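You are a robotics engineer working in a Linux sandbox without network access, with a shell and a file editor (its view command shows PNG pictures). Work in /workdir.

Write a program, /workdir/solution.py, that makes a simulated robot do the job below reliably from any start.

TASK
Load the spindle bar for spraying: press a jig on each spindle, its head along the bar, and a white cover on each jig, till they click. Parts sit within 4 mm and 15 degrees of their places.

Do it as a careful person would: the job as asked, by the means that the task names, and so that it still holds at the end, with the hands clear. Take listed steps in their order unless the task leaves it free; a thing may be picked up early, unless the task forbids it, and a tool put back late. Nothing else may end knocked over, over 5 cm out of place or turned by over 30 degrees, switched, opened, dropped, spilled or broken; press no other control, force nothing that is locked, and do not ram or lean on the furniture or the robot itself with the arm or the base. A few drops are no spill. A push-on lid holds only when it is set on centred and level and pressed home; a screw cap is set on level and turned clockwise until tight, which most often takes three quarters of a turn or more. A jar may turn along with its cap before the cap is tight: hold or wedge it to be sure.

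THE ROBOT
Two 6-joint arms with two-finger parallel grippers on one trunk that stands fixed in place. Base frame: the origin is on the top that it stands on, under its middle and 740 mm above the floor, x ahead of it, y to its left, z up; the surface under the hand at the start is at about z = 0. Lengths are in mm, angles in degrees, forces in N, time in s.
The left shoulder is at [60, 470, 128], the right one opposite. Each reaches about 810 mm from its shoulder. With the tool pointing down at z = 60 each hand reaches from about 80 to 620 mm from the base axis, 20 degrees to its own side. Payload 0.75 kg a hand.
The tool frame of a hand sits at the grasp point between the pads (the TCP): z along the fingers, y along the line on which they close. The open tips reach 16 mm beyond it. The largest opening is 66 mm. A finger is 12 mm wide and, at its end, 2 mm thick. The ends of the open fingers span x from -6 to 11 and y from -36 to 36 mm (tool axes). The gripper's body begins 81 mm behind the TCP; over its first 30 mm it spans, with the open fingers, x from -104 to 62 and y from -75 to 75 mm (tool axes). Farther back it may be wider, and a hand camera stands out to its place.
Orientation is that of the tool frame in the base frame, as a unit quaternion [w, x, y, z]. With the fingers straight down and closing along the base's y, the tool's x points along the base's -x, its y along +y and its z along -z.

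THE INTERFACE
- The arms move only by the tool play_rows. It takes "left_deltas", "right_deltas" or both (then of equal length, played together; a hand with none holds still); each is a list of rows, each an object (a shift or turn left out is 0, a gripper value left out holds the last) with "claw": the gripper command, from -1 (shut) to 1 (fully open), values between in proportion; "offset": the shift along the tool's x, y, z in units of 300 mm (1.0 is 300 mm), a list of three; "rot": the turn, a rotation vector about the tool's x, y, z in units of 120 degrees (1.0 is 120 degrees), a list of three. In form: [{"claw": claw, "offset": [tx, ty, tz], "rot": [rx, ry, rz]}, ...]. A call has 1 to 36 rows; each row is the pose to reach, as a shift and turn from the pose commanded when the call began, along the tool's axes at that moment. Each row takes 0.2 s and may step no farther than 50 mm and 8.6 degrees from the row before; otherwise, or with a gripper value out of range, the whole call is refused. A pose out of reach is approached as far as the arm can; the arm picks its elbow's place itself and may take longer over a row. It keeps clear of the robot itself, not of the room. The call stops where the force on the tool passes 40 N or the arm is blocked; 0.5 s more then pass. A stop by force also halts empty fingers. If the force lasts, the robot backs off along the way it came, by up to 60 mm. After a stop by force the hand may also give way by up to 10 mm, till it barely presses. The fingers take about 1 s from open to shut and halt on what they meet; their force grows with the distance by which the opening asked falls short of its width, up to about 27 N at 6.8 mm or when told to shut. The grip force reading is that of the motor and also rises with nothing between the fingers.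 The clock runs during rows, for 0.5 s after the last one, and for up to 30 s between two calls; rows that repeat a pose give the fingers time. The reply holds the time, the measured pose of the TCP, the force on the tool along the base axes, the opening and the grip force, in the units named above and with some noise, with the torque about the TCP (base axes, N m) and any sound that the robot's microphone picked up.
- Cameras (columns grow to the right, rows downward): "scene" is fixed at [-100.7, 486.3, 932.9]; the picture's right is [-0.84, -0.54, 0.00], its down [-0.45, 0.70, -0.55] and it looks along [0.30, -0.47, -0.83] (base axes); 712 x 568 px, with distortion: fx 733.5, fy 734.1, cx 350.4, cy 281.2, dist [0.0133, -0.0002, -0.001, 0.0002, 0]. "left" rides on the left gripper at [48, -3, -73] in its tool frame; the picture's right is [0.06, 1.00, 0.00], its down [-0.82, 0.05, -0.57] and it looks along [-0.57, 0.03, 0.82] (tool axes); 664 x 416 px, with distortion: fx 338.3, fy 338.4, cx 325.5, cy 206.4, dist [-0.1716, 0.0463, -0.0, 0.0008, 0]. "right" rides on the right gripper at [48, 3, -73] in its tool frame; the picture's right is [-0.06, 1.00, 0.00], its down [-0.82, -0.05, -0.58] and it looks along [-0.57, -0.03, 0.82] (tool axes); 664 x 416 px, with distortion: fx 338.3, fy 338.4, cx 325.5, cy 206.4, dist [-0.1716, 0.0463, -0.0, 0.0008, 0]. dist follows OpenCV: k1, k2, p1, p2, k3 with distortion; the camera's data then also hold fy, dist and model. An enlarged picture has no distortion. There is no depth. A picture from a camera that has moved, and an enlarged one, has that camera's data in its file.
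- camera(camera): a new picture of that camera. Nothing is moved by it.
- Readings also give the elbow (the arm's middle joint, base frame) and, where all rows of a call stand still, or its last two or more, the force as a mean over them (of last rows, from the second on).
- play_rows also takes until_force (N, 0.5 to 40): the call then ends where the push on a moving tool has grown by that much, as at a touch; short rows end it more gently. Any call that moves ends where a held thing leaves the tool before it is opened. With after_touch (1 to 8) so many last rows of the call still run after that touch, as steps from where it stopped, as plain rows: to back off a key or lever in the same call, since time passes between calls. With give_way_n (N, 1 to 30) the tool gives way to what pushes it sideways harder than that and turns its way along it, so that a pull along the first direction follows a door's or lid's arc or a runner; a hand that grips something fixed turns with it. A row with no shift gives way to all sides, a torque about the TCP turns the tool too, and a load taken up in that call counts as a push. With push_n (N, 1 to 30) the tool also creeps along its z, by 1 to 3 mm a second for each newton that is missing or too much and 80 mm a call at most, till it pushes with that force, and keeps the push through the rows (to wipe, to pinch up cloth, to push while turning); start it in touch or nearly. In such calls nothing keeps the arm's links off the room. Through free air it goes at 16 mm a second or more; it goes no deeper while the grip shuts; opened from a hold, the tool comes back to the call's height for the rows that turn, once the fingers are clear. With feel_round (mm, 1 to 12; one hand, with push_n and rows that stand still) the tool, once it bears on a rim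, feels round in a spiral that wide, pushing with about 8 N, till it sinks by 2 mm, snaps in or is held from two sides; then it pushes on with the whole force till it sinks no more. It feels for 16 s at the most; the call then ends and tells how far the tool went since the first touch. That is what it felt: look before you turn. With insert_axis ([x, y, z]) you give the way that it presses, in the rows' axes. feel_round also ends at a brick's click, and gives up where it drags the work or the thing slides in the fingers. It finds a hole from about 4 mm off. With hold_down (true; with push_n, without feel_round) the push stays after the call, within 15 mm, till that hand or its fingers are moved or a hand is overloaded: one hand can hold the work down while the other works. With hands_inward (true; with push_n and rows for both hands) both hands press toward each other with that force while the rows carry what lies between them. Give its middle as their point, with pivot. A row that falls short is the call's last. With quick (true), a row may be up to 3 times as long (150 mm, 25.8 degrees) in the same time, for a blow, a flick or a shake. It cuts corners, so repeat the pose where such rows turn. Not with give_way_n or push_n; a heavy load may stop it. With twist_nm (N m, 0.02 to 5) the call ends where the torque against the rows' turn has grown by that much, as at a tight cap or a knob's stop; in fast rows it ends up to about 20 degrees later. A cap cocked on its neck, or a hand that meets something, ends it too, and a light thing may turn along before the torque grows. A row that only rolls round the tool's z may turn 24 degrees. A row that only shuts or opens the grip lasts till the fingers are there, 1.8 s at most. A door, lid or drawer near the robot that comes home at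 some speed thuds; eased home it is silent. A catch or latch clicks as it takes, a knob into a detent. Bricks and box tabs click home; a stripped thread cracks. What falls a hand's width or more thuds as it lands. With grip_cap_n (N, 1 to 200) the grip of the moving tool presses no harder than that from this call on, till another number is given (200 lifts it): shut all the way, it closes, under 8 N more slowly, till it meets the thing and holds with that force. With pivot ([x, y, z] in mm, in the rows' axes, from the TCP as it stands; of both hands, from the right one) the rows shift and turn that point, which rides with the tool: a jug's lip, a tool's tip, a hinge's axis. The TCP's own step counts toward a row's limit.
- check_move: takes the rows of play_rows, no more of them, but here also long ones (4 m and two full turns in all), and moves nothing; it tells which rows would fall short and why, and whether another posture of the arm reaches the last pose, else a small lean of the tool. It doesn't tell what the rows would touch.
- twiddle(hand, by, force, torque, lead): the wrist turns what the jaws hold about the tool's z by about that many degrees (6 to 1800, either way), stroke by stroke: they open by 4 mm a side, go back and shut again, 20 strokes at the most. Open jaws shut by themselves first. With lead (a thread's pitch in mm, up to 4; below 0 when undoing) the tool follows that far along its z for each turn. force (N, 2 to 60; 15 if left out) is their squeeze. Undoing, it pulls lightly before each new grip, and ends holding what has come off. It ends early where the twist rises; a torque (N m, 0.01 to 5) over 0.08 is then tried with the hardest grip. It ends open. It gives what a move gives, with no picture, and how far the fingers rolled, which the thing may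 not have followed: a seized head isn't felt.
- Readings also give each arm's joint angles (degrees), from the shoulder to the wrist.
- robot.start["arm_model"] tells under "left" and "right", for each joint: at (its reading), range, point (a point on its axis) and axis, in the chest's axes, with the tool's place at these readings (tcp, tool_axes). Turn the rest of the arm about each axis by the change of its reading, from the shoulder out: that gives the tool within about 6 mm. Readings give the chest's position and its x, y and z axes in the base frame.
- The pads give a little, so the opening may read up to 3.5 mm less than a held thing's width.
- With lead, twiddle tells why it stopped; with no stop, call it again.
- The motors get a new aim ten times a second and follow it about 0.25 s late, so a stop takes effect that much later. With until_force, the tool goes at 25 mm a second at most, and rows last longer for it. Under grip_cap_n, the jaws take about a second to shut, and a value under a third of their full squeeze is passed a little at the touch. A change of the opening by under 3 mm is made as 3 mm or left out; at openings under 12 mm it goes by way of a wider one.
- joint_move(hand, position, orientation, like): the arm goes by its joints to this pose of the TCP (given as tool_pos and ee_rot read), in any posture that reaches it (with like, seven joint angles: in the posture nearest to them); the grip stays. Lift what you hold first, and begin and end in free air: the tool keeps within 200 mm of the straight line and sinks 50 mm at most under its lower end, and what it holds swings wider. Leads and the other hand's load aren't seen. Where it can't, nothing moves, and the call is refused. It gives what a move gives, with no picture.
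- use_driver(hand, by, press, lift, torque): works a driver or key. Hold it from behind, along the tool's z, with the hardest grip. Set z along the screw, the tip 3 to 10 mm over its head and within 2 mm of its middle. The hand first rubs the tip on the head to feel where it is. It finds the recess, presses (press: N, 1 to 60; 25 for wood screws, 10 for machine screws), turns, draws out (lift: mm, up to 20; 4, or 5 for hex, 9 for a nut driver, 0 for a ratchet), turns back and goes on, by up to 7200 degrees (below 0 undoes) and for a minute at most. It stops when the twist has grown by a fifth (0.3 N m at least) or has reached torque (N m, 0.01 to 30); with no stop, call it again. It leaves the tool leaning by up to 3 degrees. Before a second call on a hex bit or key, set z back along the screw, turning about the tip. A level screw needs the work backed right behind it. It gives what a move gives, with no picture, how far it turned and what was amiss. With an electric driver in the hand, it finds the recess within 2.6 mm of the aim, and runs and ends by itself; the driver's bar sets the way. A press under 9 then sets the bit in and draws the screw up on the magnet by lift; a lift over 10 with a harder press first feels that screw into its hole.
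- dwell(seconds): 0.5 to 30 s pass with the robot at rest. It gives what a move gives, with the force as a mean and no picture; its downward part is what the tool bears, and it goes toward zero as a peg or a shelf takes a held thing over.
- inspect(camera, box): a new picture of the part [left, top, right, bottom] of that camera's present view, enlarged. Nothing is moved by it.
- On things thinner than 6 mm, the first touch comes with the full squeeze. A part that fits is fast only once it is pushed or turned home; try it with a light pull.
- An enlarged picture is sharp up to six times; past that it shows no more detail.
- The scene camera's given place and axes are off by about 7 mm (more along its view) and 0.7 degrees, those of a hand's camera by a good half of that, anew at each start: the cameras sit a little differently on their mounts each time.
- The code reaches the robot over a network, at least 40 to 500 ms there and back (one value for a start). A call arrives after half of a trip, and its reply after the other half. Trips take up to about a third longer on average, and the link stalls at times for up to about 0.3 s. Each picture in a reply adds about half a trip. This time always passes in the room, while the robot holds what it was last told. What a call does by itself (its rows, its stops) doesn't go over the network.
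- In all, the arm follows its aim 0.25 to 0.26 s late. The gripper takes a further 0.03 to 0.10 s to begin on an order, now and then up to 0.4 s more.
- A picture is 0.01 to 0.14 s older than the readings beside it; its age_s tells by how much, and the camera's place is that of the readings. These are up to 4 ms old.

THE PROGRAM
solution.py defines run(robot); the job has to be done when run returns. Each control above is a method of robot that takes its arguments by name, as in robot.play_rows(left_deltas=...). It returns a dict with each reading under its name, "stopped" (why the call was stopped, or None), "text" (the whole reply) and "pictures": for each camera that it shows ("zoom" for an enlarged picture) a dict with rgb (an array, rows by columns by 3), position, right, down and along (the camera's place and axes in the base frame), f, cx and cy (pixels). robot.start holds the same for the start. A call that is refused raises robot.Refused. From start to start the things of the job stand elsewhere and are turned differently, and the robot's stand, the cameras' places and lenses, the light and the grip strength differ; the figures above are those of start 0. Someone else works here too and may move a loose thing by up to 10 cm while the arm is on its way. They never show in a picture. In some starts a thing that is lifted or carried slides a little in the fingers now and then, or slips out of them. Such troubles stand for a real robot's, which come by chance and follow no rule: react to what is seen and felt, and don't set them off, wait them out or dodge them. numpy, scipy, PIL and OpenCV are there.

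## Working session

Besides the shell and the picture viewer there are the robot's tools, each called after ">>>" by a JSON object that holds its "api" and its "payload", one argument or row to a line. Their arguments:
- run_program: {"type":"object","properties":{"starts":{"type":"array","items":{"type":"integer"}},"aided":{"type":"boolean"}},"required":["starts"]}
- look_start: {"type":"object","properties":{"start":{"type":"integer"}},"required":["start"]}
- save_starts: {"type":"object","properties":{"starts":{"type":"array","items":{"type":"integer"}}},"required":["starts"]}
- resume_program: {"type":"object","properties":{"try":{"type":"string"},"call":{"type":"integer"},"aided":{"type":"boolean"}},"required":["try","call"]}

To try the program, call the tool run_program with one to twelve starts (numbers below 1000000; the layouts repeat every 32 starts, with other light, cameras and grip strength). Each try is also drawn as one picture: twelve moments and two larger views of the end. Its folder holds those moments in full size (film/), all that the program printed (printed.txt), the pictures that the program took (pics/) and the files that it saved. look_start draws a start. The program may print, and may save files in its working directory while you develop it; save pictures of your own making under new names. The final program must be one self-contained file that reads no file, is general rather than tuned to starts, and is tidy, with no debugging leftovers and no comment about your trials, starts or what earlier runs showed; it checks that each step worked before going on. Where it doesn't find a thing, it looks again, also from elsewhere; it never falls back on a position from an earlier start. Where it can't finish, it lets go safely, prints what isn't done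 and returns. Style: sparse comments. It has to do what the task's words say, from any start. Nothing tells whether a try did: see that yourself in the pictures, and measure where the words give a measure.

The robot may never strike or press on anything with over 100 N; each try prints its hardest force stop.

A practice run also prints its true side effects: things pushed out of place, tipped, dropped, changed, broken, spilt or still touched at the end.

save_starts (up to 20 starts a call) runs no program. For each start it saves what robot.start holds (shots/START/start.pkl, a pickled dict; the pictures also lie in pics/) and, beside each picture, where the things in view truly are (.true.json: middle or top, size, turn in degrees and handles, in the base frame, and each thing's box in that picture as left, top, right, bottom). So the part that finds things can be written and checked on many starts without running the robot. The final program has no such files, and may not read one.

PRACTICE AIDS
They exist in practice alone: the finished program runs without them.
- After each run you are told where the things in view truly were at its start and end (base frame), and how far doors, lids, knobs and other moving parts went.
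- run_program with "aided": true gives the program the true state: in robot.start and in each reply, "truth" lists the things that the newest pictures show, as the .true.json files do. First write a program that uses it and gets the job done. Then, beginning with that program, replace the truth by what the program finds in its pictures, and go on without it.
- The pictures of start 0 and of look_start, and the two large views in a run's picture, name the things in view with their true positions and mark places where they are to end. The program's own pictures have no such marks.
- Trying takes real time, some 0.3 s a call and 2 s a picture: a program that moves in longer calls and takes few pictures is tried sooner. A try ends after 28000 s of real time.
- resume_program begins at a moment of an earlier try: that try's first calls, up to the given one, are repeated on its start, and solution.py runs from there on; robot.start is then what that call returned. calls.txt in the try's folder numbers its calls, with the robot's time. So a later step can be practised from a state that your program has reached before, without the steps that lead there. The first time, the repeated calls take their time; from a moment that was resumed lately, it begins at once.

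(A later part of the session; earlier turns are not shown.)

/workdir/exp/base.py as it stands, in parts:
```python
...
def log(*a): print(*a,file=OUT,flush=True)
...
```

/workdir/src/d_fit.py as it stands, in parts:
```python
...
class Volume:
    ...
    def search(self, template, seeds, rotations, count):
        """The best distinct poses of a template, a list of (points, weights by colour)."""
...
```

```bash
cd /workdir && cat > dev/covstat.py <<'EOF'
import re,sys,glob
for d in sys.argv[1:]:
    L=[re.sub(r'^(\[\d+\])+','',l.rstrip()) + ('  @'+re.findall(r'^(?:\[(\d+)\])+',l)[0] if l.startswith('[') else '') for l in open(d+'/log.txt')]
    print('==',d)
    cur=None; out=[]
    for l in L:
        if l.startswith('MOVE'):
            if cur: out.append(cur)
            m=re.match(r'MOVE (\w)\w+ (\w)\w+ \[(.*?)\] (.*?) ([\d.]+) tip\[(.*?)\] a\[(.*?)\] x\[(.*?)\] ([\d.]+)',l)
            c=[round(float(x)) for x in m.group(3).split()]
            tgt=re.sub(r'array|[\s\[\]()]','',m.group(4))
            cur=f"{m.group(1)}{m.group(2)} {c} -> {tgt} c{m.group(5)} tip{[int(x) for x in m.group(6).split()]} a{[float(x) for x in m.group(7).split()]}".replace(', ',',')
        elif cur is None: continue
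        elif l.startswith(' examine'):
            s=l.split('  @')[0].split()[-1]; cur+=f" ex{s}"
            v=[float(x) for x in re.findall(r'-?\d+\.\d*',l.split(']')[0].split('[')[1])]
            if max(map(abs,v))>7: cur+='!'+str([round(x) for x in v]).replace(' ','')
        elif l.startswith(' grasp'):
            m=re.search(r'opening ([\d.]+) ([\d.]+)',l); cur+=f" op{m.group(1)}/{m.group(2)}"+(' @'+l.split('@')[1] if '@' in l else '')
        elif l.startswith('TROUBLE'): cur+=' T:'+l[8:60]
        elif l.startswith(' REPLAN'): cur+=' RP'
        elif l.startswith(' seat'): cur+=' seat'+l[6]
        elif l.startswith('SURVEY'): cur+=' S'
        elif l.startswith('ASIDE'): cur+=' ASIDE'
        elif l.startswith('PRESS'): cur+=' PRESS'
        elif 'thud' in l or 'pop' in l: cur+=' '+('THUD' if 'thud' in l else 'POP')
    out.append(cur)
    for o in out:
        if o[1]=='j' and o.endswith('seatT'): continue
        print(o[:260])
EOF
python dev/covstat.py runs/020_start54 runs/020_start37 runs/020_start52
```

```text
== runs/020_start54
rc [384,-57,12] -> 160.,80.,0.,1.,0. c43.4 tip[0,5,1] a[0.0,-1.0,-0.0] ex0.92 op0.5/28.5 @19 T:Lost the fingers didn't close on a cover S
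rc [376,-58,16] -> 160.,-80.,0.,0.8,-0.6 c49.1 tip[12,0,0] a[0.0,0.0,1.0] ex0.81 T:Trouble stopped in row 2 (right hand): the force on  S
rc [376,-58,16] -> 160.,-80.,0.,-0.8,-0.6 c54.2 tip[-12,0,0] a[0.0,0.0,1.0] ex0.81 op23.6/24.2 @35
lc [233,36,12] -> 200.,120.,0.,0.4,0.9 c8.0 tip[-12,-1,0] a[0.0,-0.9,-0.3] ex0.95 op33.7/32.5 @45
lc [200,120,16] -> 5 c0.5 tip[0,0,-7] a[0.0,0.0,-1.0] ex0.9 op23.4/24.2 @49 seatT
lc [353,44,12] -> 120.,80.,0.,-0.4,0.9 c6.9 tip[0,1,0] a[0.0,0.9,-0.3] ex0.97 op28.3/32.5 @55
lc [120,80,16] -> 4 c0.5 tip[0,0,-7] a[0.0,0.0,-1.0] ex0.0 T:Lost a cover isn't where it was  @59 S
rc [302,-276,12] -> 320.,-280.,0.,0.4,0.9 c6.5 tip[0,-1,0] a[0.0,-0.9,-0.3] ex0.88 op33.5/32.5 @61
rc [320,-280,16] -> 0 c0.7 tip[0,0,-7] a[0.0,0.0,-1.0] ex0.9 op23.5/24.2 @65 seatT
lc [200,-8,12] -> 200.,40.,0.,0.4,0.9 c6.7 tip[0,-1,0] a[0.0,-0.9,-0.3] ex0.95 op27.5/32.5 @71
lc [200,40,16] -> 4 c0.6 tip[0,0,-7] a[0.0,0.0,-1.0] ex0.89![-4,-12,-4,90,-4,-4]
lc [64,55,12] -> 200.,160.,0.,-0.4,0.9 c8.8 tip[0,0,1] a[0.3,0.9,-0.3] ex0.95 T:Trouble the arm fell short T:Trouble the arm fell short T:Trouble the arm fell short T:Trouble the arm fell short T:Trouble the arm fell short T:Trouble the arm fell short T:Troubl
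== runs/020_start37
rc [322,-3,12] -> 320.,-320.,0.,0.4,0.9 c14.6 tip[-13,1,2] a[0.5,-0.8,-0.3] ex0.95 op33.6/32.5 @13 THUD T:Trouble stopped in row 18 (right hand): the held thi S
rc [337,-151,12] -> 240.,-40.,0.,-1.,0. c48.7 tip[26,-5,0] a[0.0,1.0,-0.0] ex0.93 op9.6/31.1 @25 T:Lost the fingers didn't close on a cover S
lj [153,249,9] -> 175.,43.3,0.,1.,0.1 c8.5 tip[0,-3,25] a[0.0,-1.0,-0.3] ex0.77 op10.5/12 @33
rj [200,0,9] -> 0 c1.2 tip[0,-2,25] a[0.0,-0.8,-0.6] ex0.0![-4,-5,-7,0,10,0] T:Lost a jig isn't where it was  @37 S
rc [325,-150,12] -> 240.,-40.,0.,-1.,0. c41.6 tip[0,-5,1] a[0.0,1.0,-0.0] ex0.92 op29.7/28.5 @45 T:Trouble stopped in row 3 (right hand): the held thin S
lj [171,169,9] -> 185.,203.3,0.,1.,0.1 c7.6 tip[0,-3,25] a[0.0,-1.0,-0.3] ex0.76 op10.5/12 @47
rj [160,160,9] -> 1 c1.3 tip[0,-2,25] a[0.0,-0.8,-0.6] ex0.77 op10.5/12 @51 RP T:Trouble stopped in row 11 (right hand): the arm was  RP S
rc [335,-152,14] -> 240.,-40.,0.,-1.,0. c43.0 tip[12,-5,1] a[0.0,1.0,-0.0] ex0.96 op0.6/28.5 @58 T:Lost the fingers didn't close on a cover S
rc [341,-151,17] -> 320.,-40.,0.,-0.8,-0.6 c46.4 tip[0,0,0] a[0.0,0.0,1.0] ex0.86 op24.0/24.2 @60
rc [320,-40,12] -> 280.,-40.,0.,-1.,0. c52.1 tip[24,3,0] a[-0.5,0.9,-0.0] ex0.94 op29.1/31.6 @64 THUD T:Trouble stopped in row 4 (right hand): the held thin S
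lc [240,-44,12] -> 160.,160.,0.,-0.4,0.9 c7.1 tip[0,1,0] a[0.0,0.9,-0.3] ex0.92 op33.3/32.5 @73
lc [160,160,16] -> 5 c0.6 tip[0,0,-7] a[0.0,0.0,-1.0] ex0.89 op23.4/24.2 @77 seatT
lc [111,51,12] -> 120.,40.,0.,-0.4,0.9 c6.9 tip[0,1,0] a[0.0,0.9,-0.3] ex0.88 op28.2/32.5 @83
lc [120,40,16] -> 4 c0.7 tip[0,0,-7] a[0.0,0.0,-1.0] ex0.0 T:Lost a cover isn't where it was  @87 S
rc [284,-319,12] -> 280.,-320.,0.,-0.4,0.9 c7.6 tip[0,0,1] a[0.3,0.9,-0.3] ex0.96 op33.3/32.5 @89
rc [280,-320,16] -> 0 c0.7 tip[0,0,-7] a[0.0,0.0,-1.0] ex0.89 op23.4/24.2 @93 seatT
rc [32,-210,12] -> 280.,-320.,0.,0.4,0.9 c10.3 tip[-12,-1,0] a[0.0,-0.9,-0.3] ex0.95 op32.4/32.5 @99
rc [280,-320,16] -> 1 c0.8 tip[0,0,-7] a[0.0,0.0,-1.0] ex0.0![0,-16,-9,0,0,-10] T:Lost a cover isn't where it was  @103 S
rc [172,-316,12] -> 360.,-360.,0.,0.4,0.9 c9.9 tip[0,0,1] a[-0.3,-0.9,-0.3] ex0.93 op33.3/32.5 @105 T:Trouble the arm fell short RP T:Trouble stopped in row 4 (right hand): the held thin S
rc [345,-351,12] -> 360.,-360.,0.,-0.4,0.9 c9.6 tip[0,0,1] a[0.3,0.9,-0.3] ex0.95 op33.3/32.5 @108
rc [360,-360,16] -> 1 c0.9 tip[0,0,-7] a[0.0,0.0,-1.0] ex0.9 op23.4/24.2 @112 seatT
lc [85,-11,13] -> 160.,120.,0.,-0.4,0.9 c10.8 tip[0,1,0] a[0.0,0.9,-0.3] ex0.88 op33.6/32.5 @118 RP
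rc [89,-71,12] -> 120.,-280.,0.,-0.4,0.9 c10.7 tip[-1,-1,2] a[0.5,0.8,-0.3] ex0.96 op33.9/32.5 @122
rc [120,-280,16] -> 2 c1.5 tip[2,0,-5] a[0.3,0.0,-1.0] ex0.85 op23.7/24.2 @126 seatT
lc [160,0,12] -> 120.,120.,0.,-0.4,0.9 c10.7 tip[0,1,0] a[0.0,0.9,-0.3] ex0.58![1,1,-8,-90,-3,-3]
rc [162,-8,12] -> 160.,0.,0.,0.8,-0.6 c41.7 tip[0,0,5] a[0.0,0.0,1.0] ex0.9![0,2,-2,179,0,-1]
lc [162,-10,15] -> 4 c1.5 tip[0,0,-7] a[0.0,0.0,-1.0] ex0.91 op23.7/24.2 @136 seatT
rc [246,-294,16] -> 160.,0.,0.,0.8,-0.6 c39.7 tip[0,0,5] a[0.0,0.0,1.0] ex0.86 op23.7/24.2 @142
lc [160,0,12] -> 160.,120.,0.,0.4,0.9 c11.4 tip[0,-1,0] a[0.0,-0.9,-0.3] ex0.32![1,-12,1,-83,-4,0] T:Lost a cover isn't where it was  @146 S
lc [165,10,16] -> 240.,-40.,0.,0.,-1. c58.3 tip[13,0,-2] a[0.3,0.0,1.0] ex0.71![0,-2,0,13,-3,0] op23.7/24.2 @148
lc [240,-40,16] -> 160.,40.,0.,-0.8,-0.6 c41.7 tip[0,0,5] a[0.0,0.0,1.0] ex0.79 op23.7/24.2 @152
lc [160,40,12] -> 120.,120.,0.,-0.4,0.9 c14.4 tip[0,1,0] a[0.0,0.9,-0.3] ex0.47![1,-2,13,-180,0,-3] T:Lost a cover isn't where it was  @156 S
rc [172,32,16] -> 160.,0.,0.,0.8,-0.6 c43.1 tip[0,0,0] a[0.0,0.0,1.0] ex0.85 op23.4/24.2 @158
lc [160,0,12] -> 120.,120.,0.,0.4,0.9 c13.9 tip[0,-1,0] a[0.0,-0.9,-0.3] ex0.35![3,-16,-3,-90,-1,-1] T:Lost a cover isn't where it was  @162 S
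lc [163,9,16] -> 240.,-40.,0.,0.,-1. c59.8 tip[13,0,-2] a[0.3,0.0,1.0] ex0.81 op24.0/24.2 @163 RP
lc [160,40,12] -> 160.,120.,0.,-0.4,0.9 c13.8 tip[0,1,0] a[0.0,0.9,-0.3] ex0.79![-3,-1,11,0,1,0]
lc [163,29,12] -> 160.,120.,0.,-0.4,0.9 c14.4 tip[0,1,0] a[0.0,0.9,-0.3] ex0.69![0,0,-1,16,0,0] op32.7/32.5 @169
lc [160,120,16] -> 3 c1.2 tip[0,0,-7] a[0.0,0.0,-1.0] ex0.69![-2,9,-1,0,0,2]
lc [170,117,11] -> 3 c1.2 tip[0,0,-7] a[0.0,0.0,-1.0] ex0.91![0,-4,3,-113,-1,-2]
lc [166,119,13] -> 240.,-40.,0.,-1.,0. c44.1 tip[0,-5,1] a[0.0,1.0,-0.0] ex0.9 op0.0/28.5 T:Lost the fingers didn't close on a cover S
lc [112,147,12] -> 160.,200.,0.,-0.4,0.9 c7.3 tip[0,1,0] a[0.0,0.9,-0.3] ex0.94 op32.7/32.5 @179
lc [160,200,16] -> 3 c1.2 tip[0,0,-7] a[0.0,0.0,-1.0] ex0.89 op23.4/24.2 @183 seatT S
== runs/020_start52
rj [332,-20,9] -> 0 c1.2 tip[0,-2,25] a[0.0,-0.8,-0.6] ex0.0 T:Lost a jig isn't where it was  @1 S
lj [357,114,9] -> 225.,203.3,0.,1.,0.1 c10.6 tip[0,-2,52] a[0.0,-1.0,0.3] ex0.71 op9.9/10.5 @15
rc [392,-86,12] -> 280.,-40.,0.,1.,0. c45.4 tip[0,5,1] a[0.0,-1.0,-0.0] ex0.91 op0.5/28.5 @33 T:Lost the fingers didn't close on a cover S
rc [383,-91,16] -> 360.,40.,0.,0.8,-0.6 c45.7 tip[-12,0,0] a[0.0,0.0,1.0] ex0.78 op23.4/24.2 @35 T:Trouble stopped in row 15 (right hand): the arm was  RP RP S
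lj [354,374,33] -> 225.,203.3,0.,-1.,0. c7.7 tip[0,9,26] a[0.0,1.0,0.0] ex0.76 op10.7/12 @40
rc [385,7,12] -> 280.,-40.,0.,1.,0. c44.9 tip[-26,5,0] a[0.0,-1.0,-0.0] ex0.92 op0.5/31.1 @50 T:Lost the fingers didn't close on a cover S
rc [375,10,16] -> 280.,-40.,0.,0.,-1. c57.0 tip[-10,0,3] a[0.3,0.0,1.0] ex0.87 op23.9/24.2 @52
lj [311,369,9] -> 2 c1.3 tip[0,-1,25] a[0.0,-0.7,-0.7] ex0.72![0,8,1,5,0,0]
rc [247,-205,19] -> 0 c5.4 tip[-1,0,0] a[-0.3,0.0,-1.0] ex0.82 op23.7/24.2 @64 seatT
lc [207,31,12] -> 160.,40.,0.,0.4,0.9 c6.4 tip[0,-1,0] a[0.0,-0.9,-0.3] ex0.95 op33.3/32.5 @70
lc [160,40,16] -> 5 c0.5 tip[0,0,-7] a[0.0,0.0,-1.0] ex0.9 op23.4/24.2 @74 seatT
rc [279,-354,12] -> 320.,-320.,0.,0.4,0.9 c6.9 tip[0,-1,0] a[0.0,-0.9,-0.3] ex0.91 op33.5/32.5 @80
rc [320,-320,16] -> 1 c0.8 tip[0,0,-7] a[0.0,0.0,-1.0] ex0.88 op23.4/24.2 @84 seatT
rc [123,-110,12] -> 120.,-80.,0.,-0.4,0.9 c6.6 tip[0,1,0] a[0.0,0.9,-0.3] ex0.93 op33.0/32.5 @90
lc [120,-80,16] -> 4 c0.8 tip[0,0,-7] a[0.0,0.0,-1.0] ex0.89 op23.4/24.2 @94 seatT
rc [202,-67,12] -> 200.,0.,0.,-1.,0. c37.9 tip[-12,6,1] a[0.0,1.0,-0.0] ex0.94 op28.1/29.0 @100
lc [200,0,12] -> 160.,0.,0.,-0.4,0.9 c10.2 tip[0,1,0] a[0.0,0.9,-0.3] ex0.81
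lc [196,2,10] -> 200.,0.,0.,-1.,0. c40.2 tip[0,-5,1] a[0.0,1.0,-0.0] ex0.87![0,-3,0,-12,0,-4]
lc [197,3,14] -> 200.,0.,0.,-1.,0. c40.4 tip[0,-5,1] a[0.0,1.0,-0.0] ex0.93 op0.5/28.5 @108 T:Lost the fingers didn't close on a cover S
rc [197,-10,16] -> 200.,0.,0.,0.8,-0.6 c36.5 tip[0,0,5] a[0.0,0.0,1.0] ex0.79 op23.4/24.2 @110
lc [200,0,12] -> 200.,80.,0.,0.4,0.9 c12.8 tip[0,-1,0] a[0.0,-0.9,-0.3] ex0.91 op33.3/32.5 @114
lc [200,80,16] -> 3 c1.4 tip[2,0,-5] a[0.3,0.0,-1.0] ex0.93 op23.7/24.2 @118 seatT
rc [282,-41,16] -> 240.,0.,0.,-0.8,-0.6 c34.1 tip[0,0,5] a[0.0,0.0,1.0] ex0.81 op23.7/24.2 @124
rc [240,0,12] -> 160.,-80.,0.,-0.4,0.9 c12.2 tip[0,0,1] a[-0.3,0.9,-0.3] ex0.0![-3,20,-5,74,5,2] T:Lost a cover isn't where it was  @128 S
rc [252,9,17] -> 240.,0.,0.,-0.8,-0.6 c36.5 tip[0,0,0] a[0.0,0.0,1.0] ex0.78 op23.4/24.2 @130
rc [240,0,12] -> 160.,-120.,0.,-0.4,0.9 c13.8 tip[0,0,1] a[-0.3,0.9,-0.3] ex0.91![-1,0,6,-22,-2,0]
lc [245,3,13] -> 240.,0.,0.,-1.,0. c43.2 tip[12,-5,1] a[0.0,1.0,-0.0] ex0.92 op0.5/28.5 @136 T:Lost the fingers didn't close on a cover S
rc [235,-4,16] -> 240.,0.,0.,0.8,-0.6 c36.0 tip[0,0,5] a[0.0,0.0,1.0] ex0.78 op23.4/24.2 @138
rc [240,0,12] -> 160.,-120.,0.,0.4,0.9 c14.9 tip[0,0,1] a[0.3,-0.9,-0.3] ex0.26![1,-13,4,-90,3,3] T:Lost a cover isn't where it was  @142 S
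rc [252,9,16] -> 240.,0.,0.,-0.8,-0.6 c39.2 tip[0,0,0] a[0.0,0.0,1.0] ex0.78 op23.7/24.2 @144
rc [240,0,12] -> 160.,-80.,0.,-0.4,0.9 c18.3 tip[26,1,-1] a[0.0,0.9,-0.3] ex0.91 op33.5/35.1 @148
rc [160,-80,16] -> 2 c1.5 tip[2,0,-5] a[0.3,0.0,-1.0] ex0.87 op23.7/24.2 @152 seatT S
```

```bash
cd /workdir && python dev/covstat.py runs/020_start33 runs/020_start47
```

```text
== runs/020_start33
lj [364,333,9] -> 243.3,105.,0.,1.,0.1 c8.2 tip[0,-5,26] a[0.0,-1.0,0.0] ex0.73 op10.5/12 @20
lc [380,52,12] -> 240.,40.,0.,-1.,0. c42.0 tip[0,-5,1] a[0.0,1.0,-0.0] ex0.92 op0.4/28.5 @33 T:Lost the fingers didn't close on a cover S
rj [28,-68,107] -> 3 c6.7 tip[-2,6,23] a[-0.2,0.9,-0.5] ex0.0![-7,2,1,-4,7,-100] T:Lost a jig isn't where it was  @35 S
lc [373,53,16] -> 240.,40.,0.,-0.8,-0.6 c46.3 tip[12,0,5] a[0.0,0.0,1.0] T:NoWay no free way
rc [373,53,16] -> 240.,0.,0.,0.,-1. c56.8 tip[-15,0,2] a[-0.5,0.0,0.9] ex0.81 op23.4/24.2 @46
rc [323,-161,19] -> 0 c5.3 tip[0,0,-2] a[0.0,0.0,-1.0] ex0.66 op23.8/24.2 @56 seatT
rc [239,-161,19] -> 1 c5.8 tip[-1,0,0] a[-0.3,0.0,-1.0] ex0.89 op23.8/24.2 @62 seatT
rc [298,-290,12] -> 120.,-40.,0.,-0.4,0.9 c7.3 tip[0,1,0] a[0.0,0.9,-0.3] ex0.95 op31.2/32.5 @68
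lc [120,-40,16] -> 5 c0.6 tip[0,0,-7] a[0.0,0.0,-1.0] ex0.0 T:Lost a cover isn't where it was  @72 S
rc [227,-299,12] -> 240.,-280.,0.,0.4,0.9 c7.4 tip[0,-1,0] a[0.0,-0.9,-0.3] ex0.95 op33.5/32.5 @74 T:Trouble stopped in row 6 (right hand): the held thin S
lc [208,188,12] -> 200.,200.,0.,-0.4,0.9 c6.4 tip[0,1,0] a[0.0,0.9,-0.3] ex0.97 op33.1/32.5 @76 T:Trouble stopped in row 15 (left hand): the held thin S
lc [95,2,12] -> 120.,80.,0.,0.4,0.9 c7.1 tip[0,-1,0] a[0.0,-0.9,-0.3] ex0.96 op33.5/32.5 @79 T:Trouble stopped in row 15 (left hand): the held thin S
rc [132,54,12] -> 120.,40.,0.,0.4,0.9 c7.1 tip[0,-1,0] a[0.0,-0.9,-0.3] ex0.97 op33.1/32.5 @82
lc [120,40,16] -> 5 c0.8 tip[0,0,-7] a[0.0,0.0,-1.0] ex0.89 op23.4/24.2 @86 seatT
rc [195,-319,12] -> 160.,-80.,0.,0.4,0.9 c10.8 tip[-1,1,2] a[0.5,-0.8,-0.3] ex0.0 T:Lost a cover isn't where it was  @92 S
rc [144,-244,12] -> 160.,-80.,0.,-0.4,0.9 c9.0 tip[0,0,1] a[-0.3,0.9,-0.3] ex0.96 op33.5/32.5 @94
lc [160,-80,16] -> 4 c1.1 tip[0,0,-7] a[0.0,0.0,-1.0] ex0.91 op23.4/24.2 @98 seatT
lc [241,1,16] -> 200.,40.,0.,-0.8,-0.6 c36.5 tip[0,0,5] a[0.0,0.0,1.0] ex0.83 op23.4/24.2 @104
lc [200,40,12] -> 160.,40.,0.,-0.4,0.9 c9.8 tip[0,1,0] a[0.0,0.9,-0.3] ex0.07![-4,9,-3,0,1,0] T:Lost a cover isn't where it was  @108 S
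lc [217,31,16] -> 240.,40.,0.,0.8,-0.6 c39.6 tip[-12,0,0] a[0.0,0.0,1.0] ex0.83 op23.4/24.2 @110
lc [240,40,12] -> 200.,120.,0.,0.4,0.9 c10.9 tip[0,-1,0] a[0.0,-0.9,-0.3] ex0.6![0,2,10,147,-2,-5]
lc [249,46,15] -> 240.,40.,0.,-1.,0. c40.8 tip[0,-5,1] a[0.0,1.0,-0.0] ex0.78![0,0,-4,-103,4,0]
lc [253,48,16] -> 200.,40.,0.,-0.8,-0.6 c43.5 tip[0,0,0] a[0.0,0.0,1.0] ex0.81![0,0,2,8,-2,0] op23.8/24.2 @118 THUD T:Trouble stopped in row 27 (left hand): the held thin S
lc [288,5,16] -> 200.,40.,0.,-0.8,-0.6 c36.7 tip[0,0,5] a[0.0,0.0,1.0] ex0.85 op23.4/24.2 @121
lc [200,40,12] -> 160.,120.,0.,-0.4,0.9 c11.6 tip[0,1,0] a[0.0,0.9,-0.3] ex0.1![3,8,-3,0,-2,0] T:Lost a cover isn't where it was  @125 S
rc [215,31,16] -> 240.,40.,0.,0.8,-0.6 c41.1 tip[-12,0,0] a[0.0,0.0,1.0] ex0.81 op23.8/24.2 @127
lc [240,40,12] -> 160.,120.,0.,0.4,0.9 c11.6 tip[0,-1,0] a[0.0,-0.9,-0.3] ex0.91![1,1,9,22,3,-1]
lc [247,45,13] -> 240.,40.,0.,1.,0. c42.2 tip[-12,5,1] a[0.0,-1.0,-0.0] ex0.93 op0.4/28.5 @133 T:Lost the fingers didn't close on a cover S
rc [234,39,16] -> 240.,40.,0.,0.8,-0.6 c38.7 tip[-12,0,5] a[0.0,0.0,1.0] ex0.8 op23.8/24.2 @135
rc [240,40,12] -> 160.,-120.,0.,0.4,0.9 c14.0 tip[0,0,1] a[0.3,-0.9,-0.3] ex0.39![-1,1,12,180,0,-1] T:Lost a cover isn't where it was  @139 S
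lc [253,47,16] -> 240.,40.,0.,0.8,-0.6 c41.2 tip[-12,0,0] a[0.0,0.0,1.0] ex0.77![0,2,-1,-12,2,1] op23.8/24.2 @141
lc [240,40,12] -> 120.,80.,0.,0.4,0.9 c16.3 tip[0,0,1] a[0.3,-0.9,-0.3] ex0.49![2,1,6,-17,-2,0] T:Lost a cover isn't where it was  @145 S
lc [244,46,14] -> 240.,40.,0.,1.,0. c46.5 tip[0,5,1] a[0.0,-1.0,-0.0] ex0.93 op0.4/28.5 @147 T:Lost the fingers didn't close on a cover S
rc [230,39,16] -> 240.,40.,0.,0.8,-0.6 c42.5 tip[-12,0,5] a[0.0,0.0,1.0] ex0.82 op23.8/24.2 @149 RP
rc [240,40,12] -> 160.,120.,0.,0.4,0.9 c20.0 tip[-27,1,0] a[0.5,-0.8,-0.3] ex0.94 op33.1/35.1 @154
lc [160,120,16] -> 3 c1.0 tip[0,0,-7] a[0.0,0.0,-1.0] ex0.83 op23.8/24.2 @158 seatT
lc [232,197,29] -> 240.,40.,0.,1.,0. c38.3 tip[0,5,1] a[0.0,-1.0,-0.0] ex0.82 op30.0/28.5 @164
lc [240,40,12] -> 120.,80.,0.,0.4,0.9 c18.2 tip[12,0,1] a[-0.3,-0.9,-0.3] ex0.86
lc [240,44,8] -> 240.,40.,0.,1.,0. c46.4 tip[12,5,1] a[0.0,-1.0,-0.0] ex0.93![-1,5,-1,11,0,-1]
lc [241,44,12] -> 240.,40.,0.,1.,0. c47.4 tip[26,5,0] a[0.0,-1.0,-0.0] ex0.93 op0.4/31.1 @172 T:Lost the fingers didn't close on a cover S
lc [238,35,16] -> 240.,40.,0.,0.8,-0.6 c53.9 tip[-12,0,0] a[0.0,0.0,1.0] ex0.77![0,2,0,-9,-2,0] T:Trouble stopped in row 5 (left hand): the force on t S
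lc [238,35,16] -> 240.,40.,0.,-0.8,-0.6 c56.3 tip[12,0,0] a[0.0,0.0,1.0] ex0.82![0,1,0,-8,-1,0] T:Trouble stopped in row 2 (left hand): the force on t S
lc [237,35,16] -> 240.,40.,0.,-0.8,-0.6 c60.2 tip[12,0,5] a[0.0,0.0,1.0] ex0.74![0,-2,-1,14,2,0] T:Trouble stopped in row 4 (left hand): the force on t S
lc [237,36,17] -> 240.,0.,0.,0.,-1. c72.1 tip[-11,0,-2] a[0.3,0.0,1.0] ex0.73![0,1,1,-9,-2,0] T:Trouble stopped in row 2 (left hand): the force on t S
lc [238,35,16] -> 240.,40.,0.,-0.8,-0.6 c68.6 tip[12,0,0] a[0.0,0.0,1.0] ex0.8![0,2,0,-9,-2,0] T:Trouble stopped in row 2 (left hand): the force on t S
lc [244,47,12] -> 200.,160.,0.,0.4,0.9 c19.3 tip[-26,-1,-1] a[0.0,-0.9,-0.3] ex0.95 op33.5/35.1 @184
lc [200,160,16] -> 2 c1.9 tip[3,0,-4] a[0.5,0.0,-0.9] ex0.9 op23.8/24.2 @188 seatT S
== runs/020_start47
lc [368,19,12] -> 200.,80.,0.,-0.4,0.9 c11.1 tip[0,0,1] a[0.3,0.9,-0.3] ex0.95 op33.2/32.5 @19
lc [385,132,12] -> 160.,0.,0.,-1.,0. c45.3 tip[12,-5,1] a[0.0,1.0,-0.0] ex0.94 op0.4/28.5 @29 T:Lost the fingers didn't close on a cover S
lc [377,132,16] -> 160.,0.,0.,0.8,-0.6 c40.5 tip[0,0,5] a[0.0,0.0,1.0] ex0.87 op23.4/24.2 @31
lc [200,82,16] -> 5 c0.5 tip[0,0,-7] a[0.0,0.0,-1.0] ex0.9 op23.4/24.2 @47 seatT
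rc [389,-330,12] -> 360.,-320.,0.,-0.4,0.9 c6.6 tip[0,1,0] a[0.0,0.9,-0.3] ex0.94 op32.2/32.5 @53
rc [360,-320,16] -> 0 c0.6 tip[0,0,-7] a[0.0,0.0,-1.0] ex0.0 T:Lost a cover isn't where it was  @57 S
rc [335,-285,12] -> 320.,-280.,0.,-0.4,0.9 c7.7 tip[0,1,0] a[0.0,0.9,-0.3] ex0.95 op31.6/32.5 @59
rc [320,-280,16] -> 0 c1.0 tip[0,0,-7] a[0.0,0.0,-1.0] ex0.9![2,14,-5,-90,0,0]
lc [269,29,12] -> 200.,80.,0.,0.4,0.9 c7.0 tip[0,-1,0] a[0.0,-0.9,-0.3] ex0.94 op30.6/32.5 @65 RP
rc [161,-165,12] -> 160.,-160.,0.,-0.4,0.9 c6.2 tip[0,1,0] a[0.0,0.9,-0.3] ex0.94 op32.0/32.5 @69
rc [160,-160,16] -> 0 c0.7 tip[0,0,-7] a[0.0,0.0,-1.0] ex0.91![2,12,-5,-90,1,0]
lc [240,40,12] -> 200.,80.,0.,0.4,0.9 c11.5 tip[0,-1,0] a[0.0,-0.9,-0.3] ex0.96 op0.4/32.5 @75 T:Lost the fingers didn't close on a cover S
rc [309,-272,12] -> 280.,-280.,0.,-0.4,0.9 c6.7 tip[0,1,0] a[0.0,0.9,-0.3] ex0.96 op31.8/32.5 @77
rc [280,-280,16] -> 0 c0.8 tip[0,0,-7] a[0.0,0.0,-1.0] ex0.0 T:Lost a cover isn't where it was  @81 S
rc [172,-162,12] -> 160.,-160.,0.,0.4,0.9 c6.4 tip[0,-1,0] a[0.0,-0.9,-0.3] ex0.94 op28.6/32.5 @83
rc [160,-160,16] -> 0 c0.7 tip[0,0,-7] a[0.0,0.0,-1.0] ex0.0 T:Lost a cover isn't where it was  @87 S
rc [388,-228,12] -> 320.,-360.,0.,0.4,0.9 c10.8 tip[26,-1,-1] a[0.0,-0.9,-0.3] ex0.94 op33.8/35.1 @89
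rc [320,-360,16] -> 0 c1.0 tip[0,0,-7] a[0.0,0.0,-1.0] ex0.9 op23.6/24.2 @93 seatT
lc [234,28,16] -> 200.,80.,0.,-0.8,-0.6 c38.5 tip[0,0,5] a[0.0,0.0,1.0] ex0.82 op23.4/24.2 @99
lc [200,80,12] -> 200.,80.,0.,-0.4,0.9 c9.7 tip[0,1,0] a[0.0,0.9,-0.3] ex0.93![-1,-2,5,-22,2,0]
lc [167,-12,16] -> 160.,0.,0.,0.8,-0.6 c39.8 tip[0,0,0] a[0.0,0.0,1.0] ex0.85 op23.6/24.2 @105
lc [160,0,12] -> 120.,40.,0.,0.4,0.9 c9.8 tip[0,-1,0] a[0.0,-0.9,-0.3] ex0.79![0,2,12,0,-1,0]
rc [166,-10,13] -> 120.,40.,0.,0.4,0.9 c9.7 tip[0,-1,0] a[0.0,-0.9,-0.3] ex0.83
rc [165,-11,9] -> 120.,40.,0.,0.4,0.9 c9.6 tip[0,-1,0] a[0.0,-0.9,-0.3] ex0.89![0,4,2,64,0,2]
lc [204,78,14] -> 240.,40.,0.,-1.,0. c40.7 tip[0,-5,1] a[0.0,1.0,-0.0] ex0.91 op0.4/28.5 @115 T:Lost the fingers didn't close on a cover S
lc [190,87,16] -> 200.,80.,0.,-0.8,-0.6 c38.0 tip[0,0,5] a[0.0,0.0,1.0] ex0.83 op23.6/24.2 @117
lc [200,80,12] -> 160.,120.,0.,-0.4,0.9 c11.1 tip[0,1,0] a[0.0,0.9,-0.3] ex0.95 op33.6/32.5 @121
lc [160,120,16] -> 4 c0.7 tip[0,0,-7] a[0.0,0.0,-1.0] ex0.91 op23.4/24.2 @125 seatT
rc [237,-255,16] -> 200.,80.,0.,0.8,-0.6 c39.9 tip[0,0,5] a[0.0,0.0,1.0] ex0.84 op23.4/24.2 @131
lc [200,80,12] -> 120.,80.,0.,0.4,0.9 c10.8 tip[0,-1,0] a[0.0,-0.9,-0.3] ex0.05 T:Lost a cover isn't where it was  @135 S
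lc [178,90,16] -> 240.,40.,0.,-1.,0. c38.5 tip[0,-5,1] a[0.0,1.0,-0.0] ex0.9 T:Trouble stopped in row 2 (left hand): the force on t S
lc [179,91,17] -> 200.,80.,0.,0.8,-0.6 c41.6 tip[0,0,0] a[0.0,0.0,1.0] ex0.83 op23.6/24.2 @139
lc [200,80,12] -> 120.,160.,0.,0.4,0.9 c13.7 tip[0,-1,0] a[0.0,-0.9,-0.3] ex0.93![0,2,6,21,-3,0]
lc [205,78,14] -> 240.,40.,0.,1.,0. c43.7 tip[0,5,1] a[0.0,-1.0,-0.0] ex0.89 op0.4/28.5 @145 T:Lost the fingers didn't close on a cover S
lc [192,87,16] -> 200.,80.,0.,0.8,-0.6 c41.5 tip[0,0,5] a[0.0,0.0,1.0] ex0.86 op23.4/24.2 @147 RP
lc [200,80,12] -> 120.,160.,0.,-0.4,0.9 c15.1 tip[0,1,0] a[0.0,0.9,-0.3] ex0.0![-8,33,-11,90,0,0] T:Lost a cover isn't where it was  @152 S
rc [198,-166,16] -> 160.,-120.,0.,-0.8,-0.6 c45.6 tip[0,0,0] a[0.0,0.0,1.0] ex0.84 op23.4/24.2 @154
rc [160,-120,12] -> 120.,-120.,0.,-0.4,0.9 c10.5 tip[0,1,0] a[0.0,0.9,-0.3] ex0.95 op31.8/32.5 @158
rc [120,-120,16] -> 1 c1.3 tip[-2,0,-5] a[-0.3,0.0,-1.0] ex0.0 T:Lost a cover isn't where it was  @162 S
lc [166,-12,16] -> 160.,0.,0.,0.8,-0.6 c39.0 tip[0,0,5] a[0.0,0.0,1.0] ex0.88 T:Trouble stopped in row 2 (left hand): the force on t S
rc [94,-78,16] -> 160.,-80.,0.,-0.8,-0.6 c41.3 tip[12,0,5] a[0.0,0.0,1.0] ex0.83 op23.4/24.2 @166
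rc [160,-80,12] -> 160.,-80.,0.,-0.4,0.9 c13.4 tip[0,0,1] a[-0.3,0.9,-0.3] ex0.31![-1,14,2,90,0,0] T:Lost a cover isn't where it was  @170 S
rc [159,-65,16] -> 280.,0.,0.,0.,-1. c56.6 tip[-1,0,-3] a[-0.5,0.0,0.9] ex0.78 op23.4/24.2 @172
lc [280,0,16] -> 120.,40.,0.,0.8,-0.6 c43.1 tip[0,0,5] a[0.0,0.0,1.0] ex0.85 op23.6/24.2 @176
lc [120,40,12] -> 120.,160.,0.,0.4,0.9 c15.4 tip[0,0,1] a[-0.3,-0.9,-0.3] ex0.93 op33.4/32.5 @180
lc [120,160,16] -> 3 c1.2 tip[0,0,-7] a[0.0,0.0,-1.0] ex0.93 op23.6/24.2 @184 seatT
rc [166,-12,16] -> 240.,0.,0.,0.,-1. c57.8 tip[13,0,-2] a[0.3,0.0,1.0] ex0.82 op23.6/24.2 @190
rc [240,0,16] -> 160.,-40.,0.,0.8,-0.6 c42.0 tip[0,0,5] a[0.0,0.0,1.0] ex0.85 op23.4/24.2 @194
rc [160,-40,12] -> 120.,-40.,0.,0.4,0.9 c14.9 tip[0,-1,0] a[0.0,-0.9,-0.3] ex0.81![0,-1,12,0,-2,0]
rc [171,-34,11] -> 120.,-40.,0.,0.4,0.9 c14.9 tip[0,-1,0] a[0.0,-0.9,-0.3] ex0.8 op33.6/32.5 @200
rc [120,-40,16] -> 1 c1.7 tip[2,0,-5] a[0.3,0.0,-1.0] ex0.0 T:Lost a cover isn't where it was  @204 S
lc [93,0,12] -> 120.,40.,0.,-0.4,0.9 c8.4 tip[0,1,0] a[0.0,0.9,-0.3] ex0.95 op33.6/32.5 @206
rc [120,40,16] -> 1 c1.7 tip[2,0,-5] a[0.3,0.0,-1.0] ex0.85 op23.6/24.2 @210 seatT
rc [219,78,16] -> 160.,0.,0.,-0.8,-0.6 c49.3 tip[12,0,0] a[0.0,0.0,1.0] ex0.8 op23.4/24.2 @216
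lc [160,0,12] -> 120.,160.,0.,-0.4,0.9 c16.6 tip[1,-1,2] a[-0.5,0.8,-0.3] ex0.01 T:Lost a cover isn't where it was  @220 S
rc [138,-2,17] -> 240.,40.,0.,-0.8,-0.6 c40.9 tip[12,0,0] a[0.0,0.0,1.0] ex0.76![-1,0,2,-8,1,-1] op23.6/24.2 @222
lc [240,40,12] -> 200.,200.,0.,-0.4,0.9 c15.0 tip[12,1,0] a[0.0,0.9,-0.3] ex0.81![1,0,11,0,1,0]
lc [250,45,13] -> 200.,200.,0.,-0.4,0.9 c14.6 tip[12,1,0] a[0.0,0.9,-0.3] ex0.84![1,0,0,12,0,0] op33.0/32.5 @228
lc [200,200,16] -> 2 c1.8 tip[-3,0,-4] a[-0.5,0.0,-0.9] ex0.55![-2,9,0,0,0,0]
lc [210,202,11] -> 2 c1.8 tip[-3,0,-4] a[-0.5,0.0,-0.9] ex0.96![0,-3,2,-112,1,2]
lc [206,203,14] -> 240.,40.,0.,-1.,0. c43.8 tip[0,-5,1] a[0.0,1.0,-0.0] ex0.94 op0.4/28.5 @236 T:Lost the fingers didn't close on a cover S
lc [190,203,16] -> 200.,40.,0.,0.8,-0.6 c38.3 tip[0,0,5] a[0.0,0.0,1.0] ex0.86 op23.4/24.2 @238
lc [200,40,12] -> 120.,200.,0.,0.4,0.9 c14.7 tip[0,-1,0] a[0.0,-0.9,-0.3] ex0.94 op33.6/32.5 @242
lc [120,200,16] -> 2 c1.8 tip[-3,0,-4] a[-0.5,0.0,-0.9] ex0.91 op23.6/24.2 @246 seatT S
```

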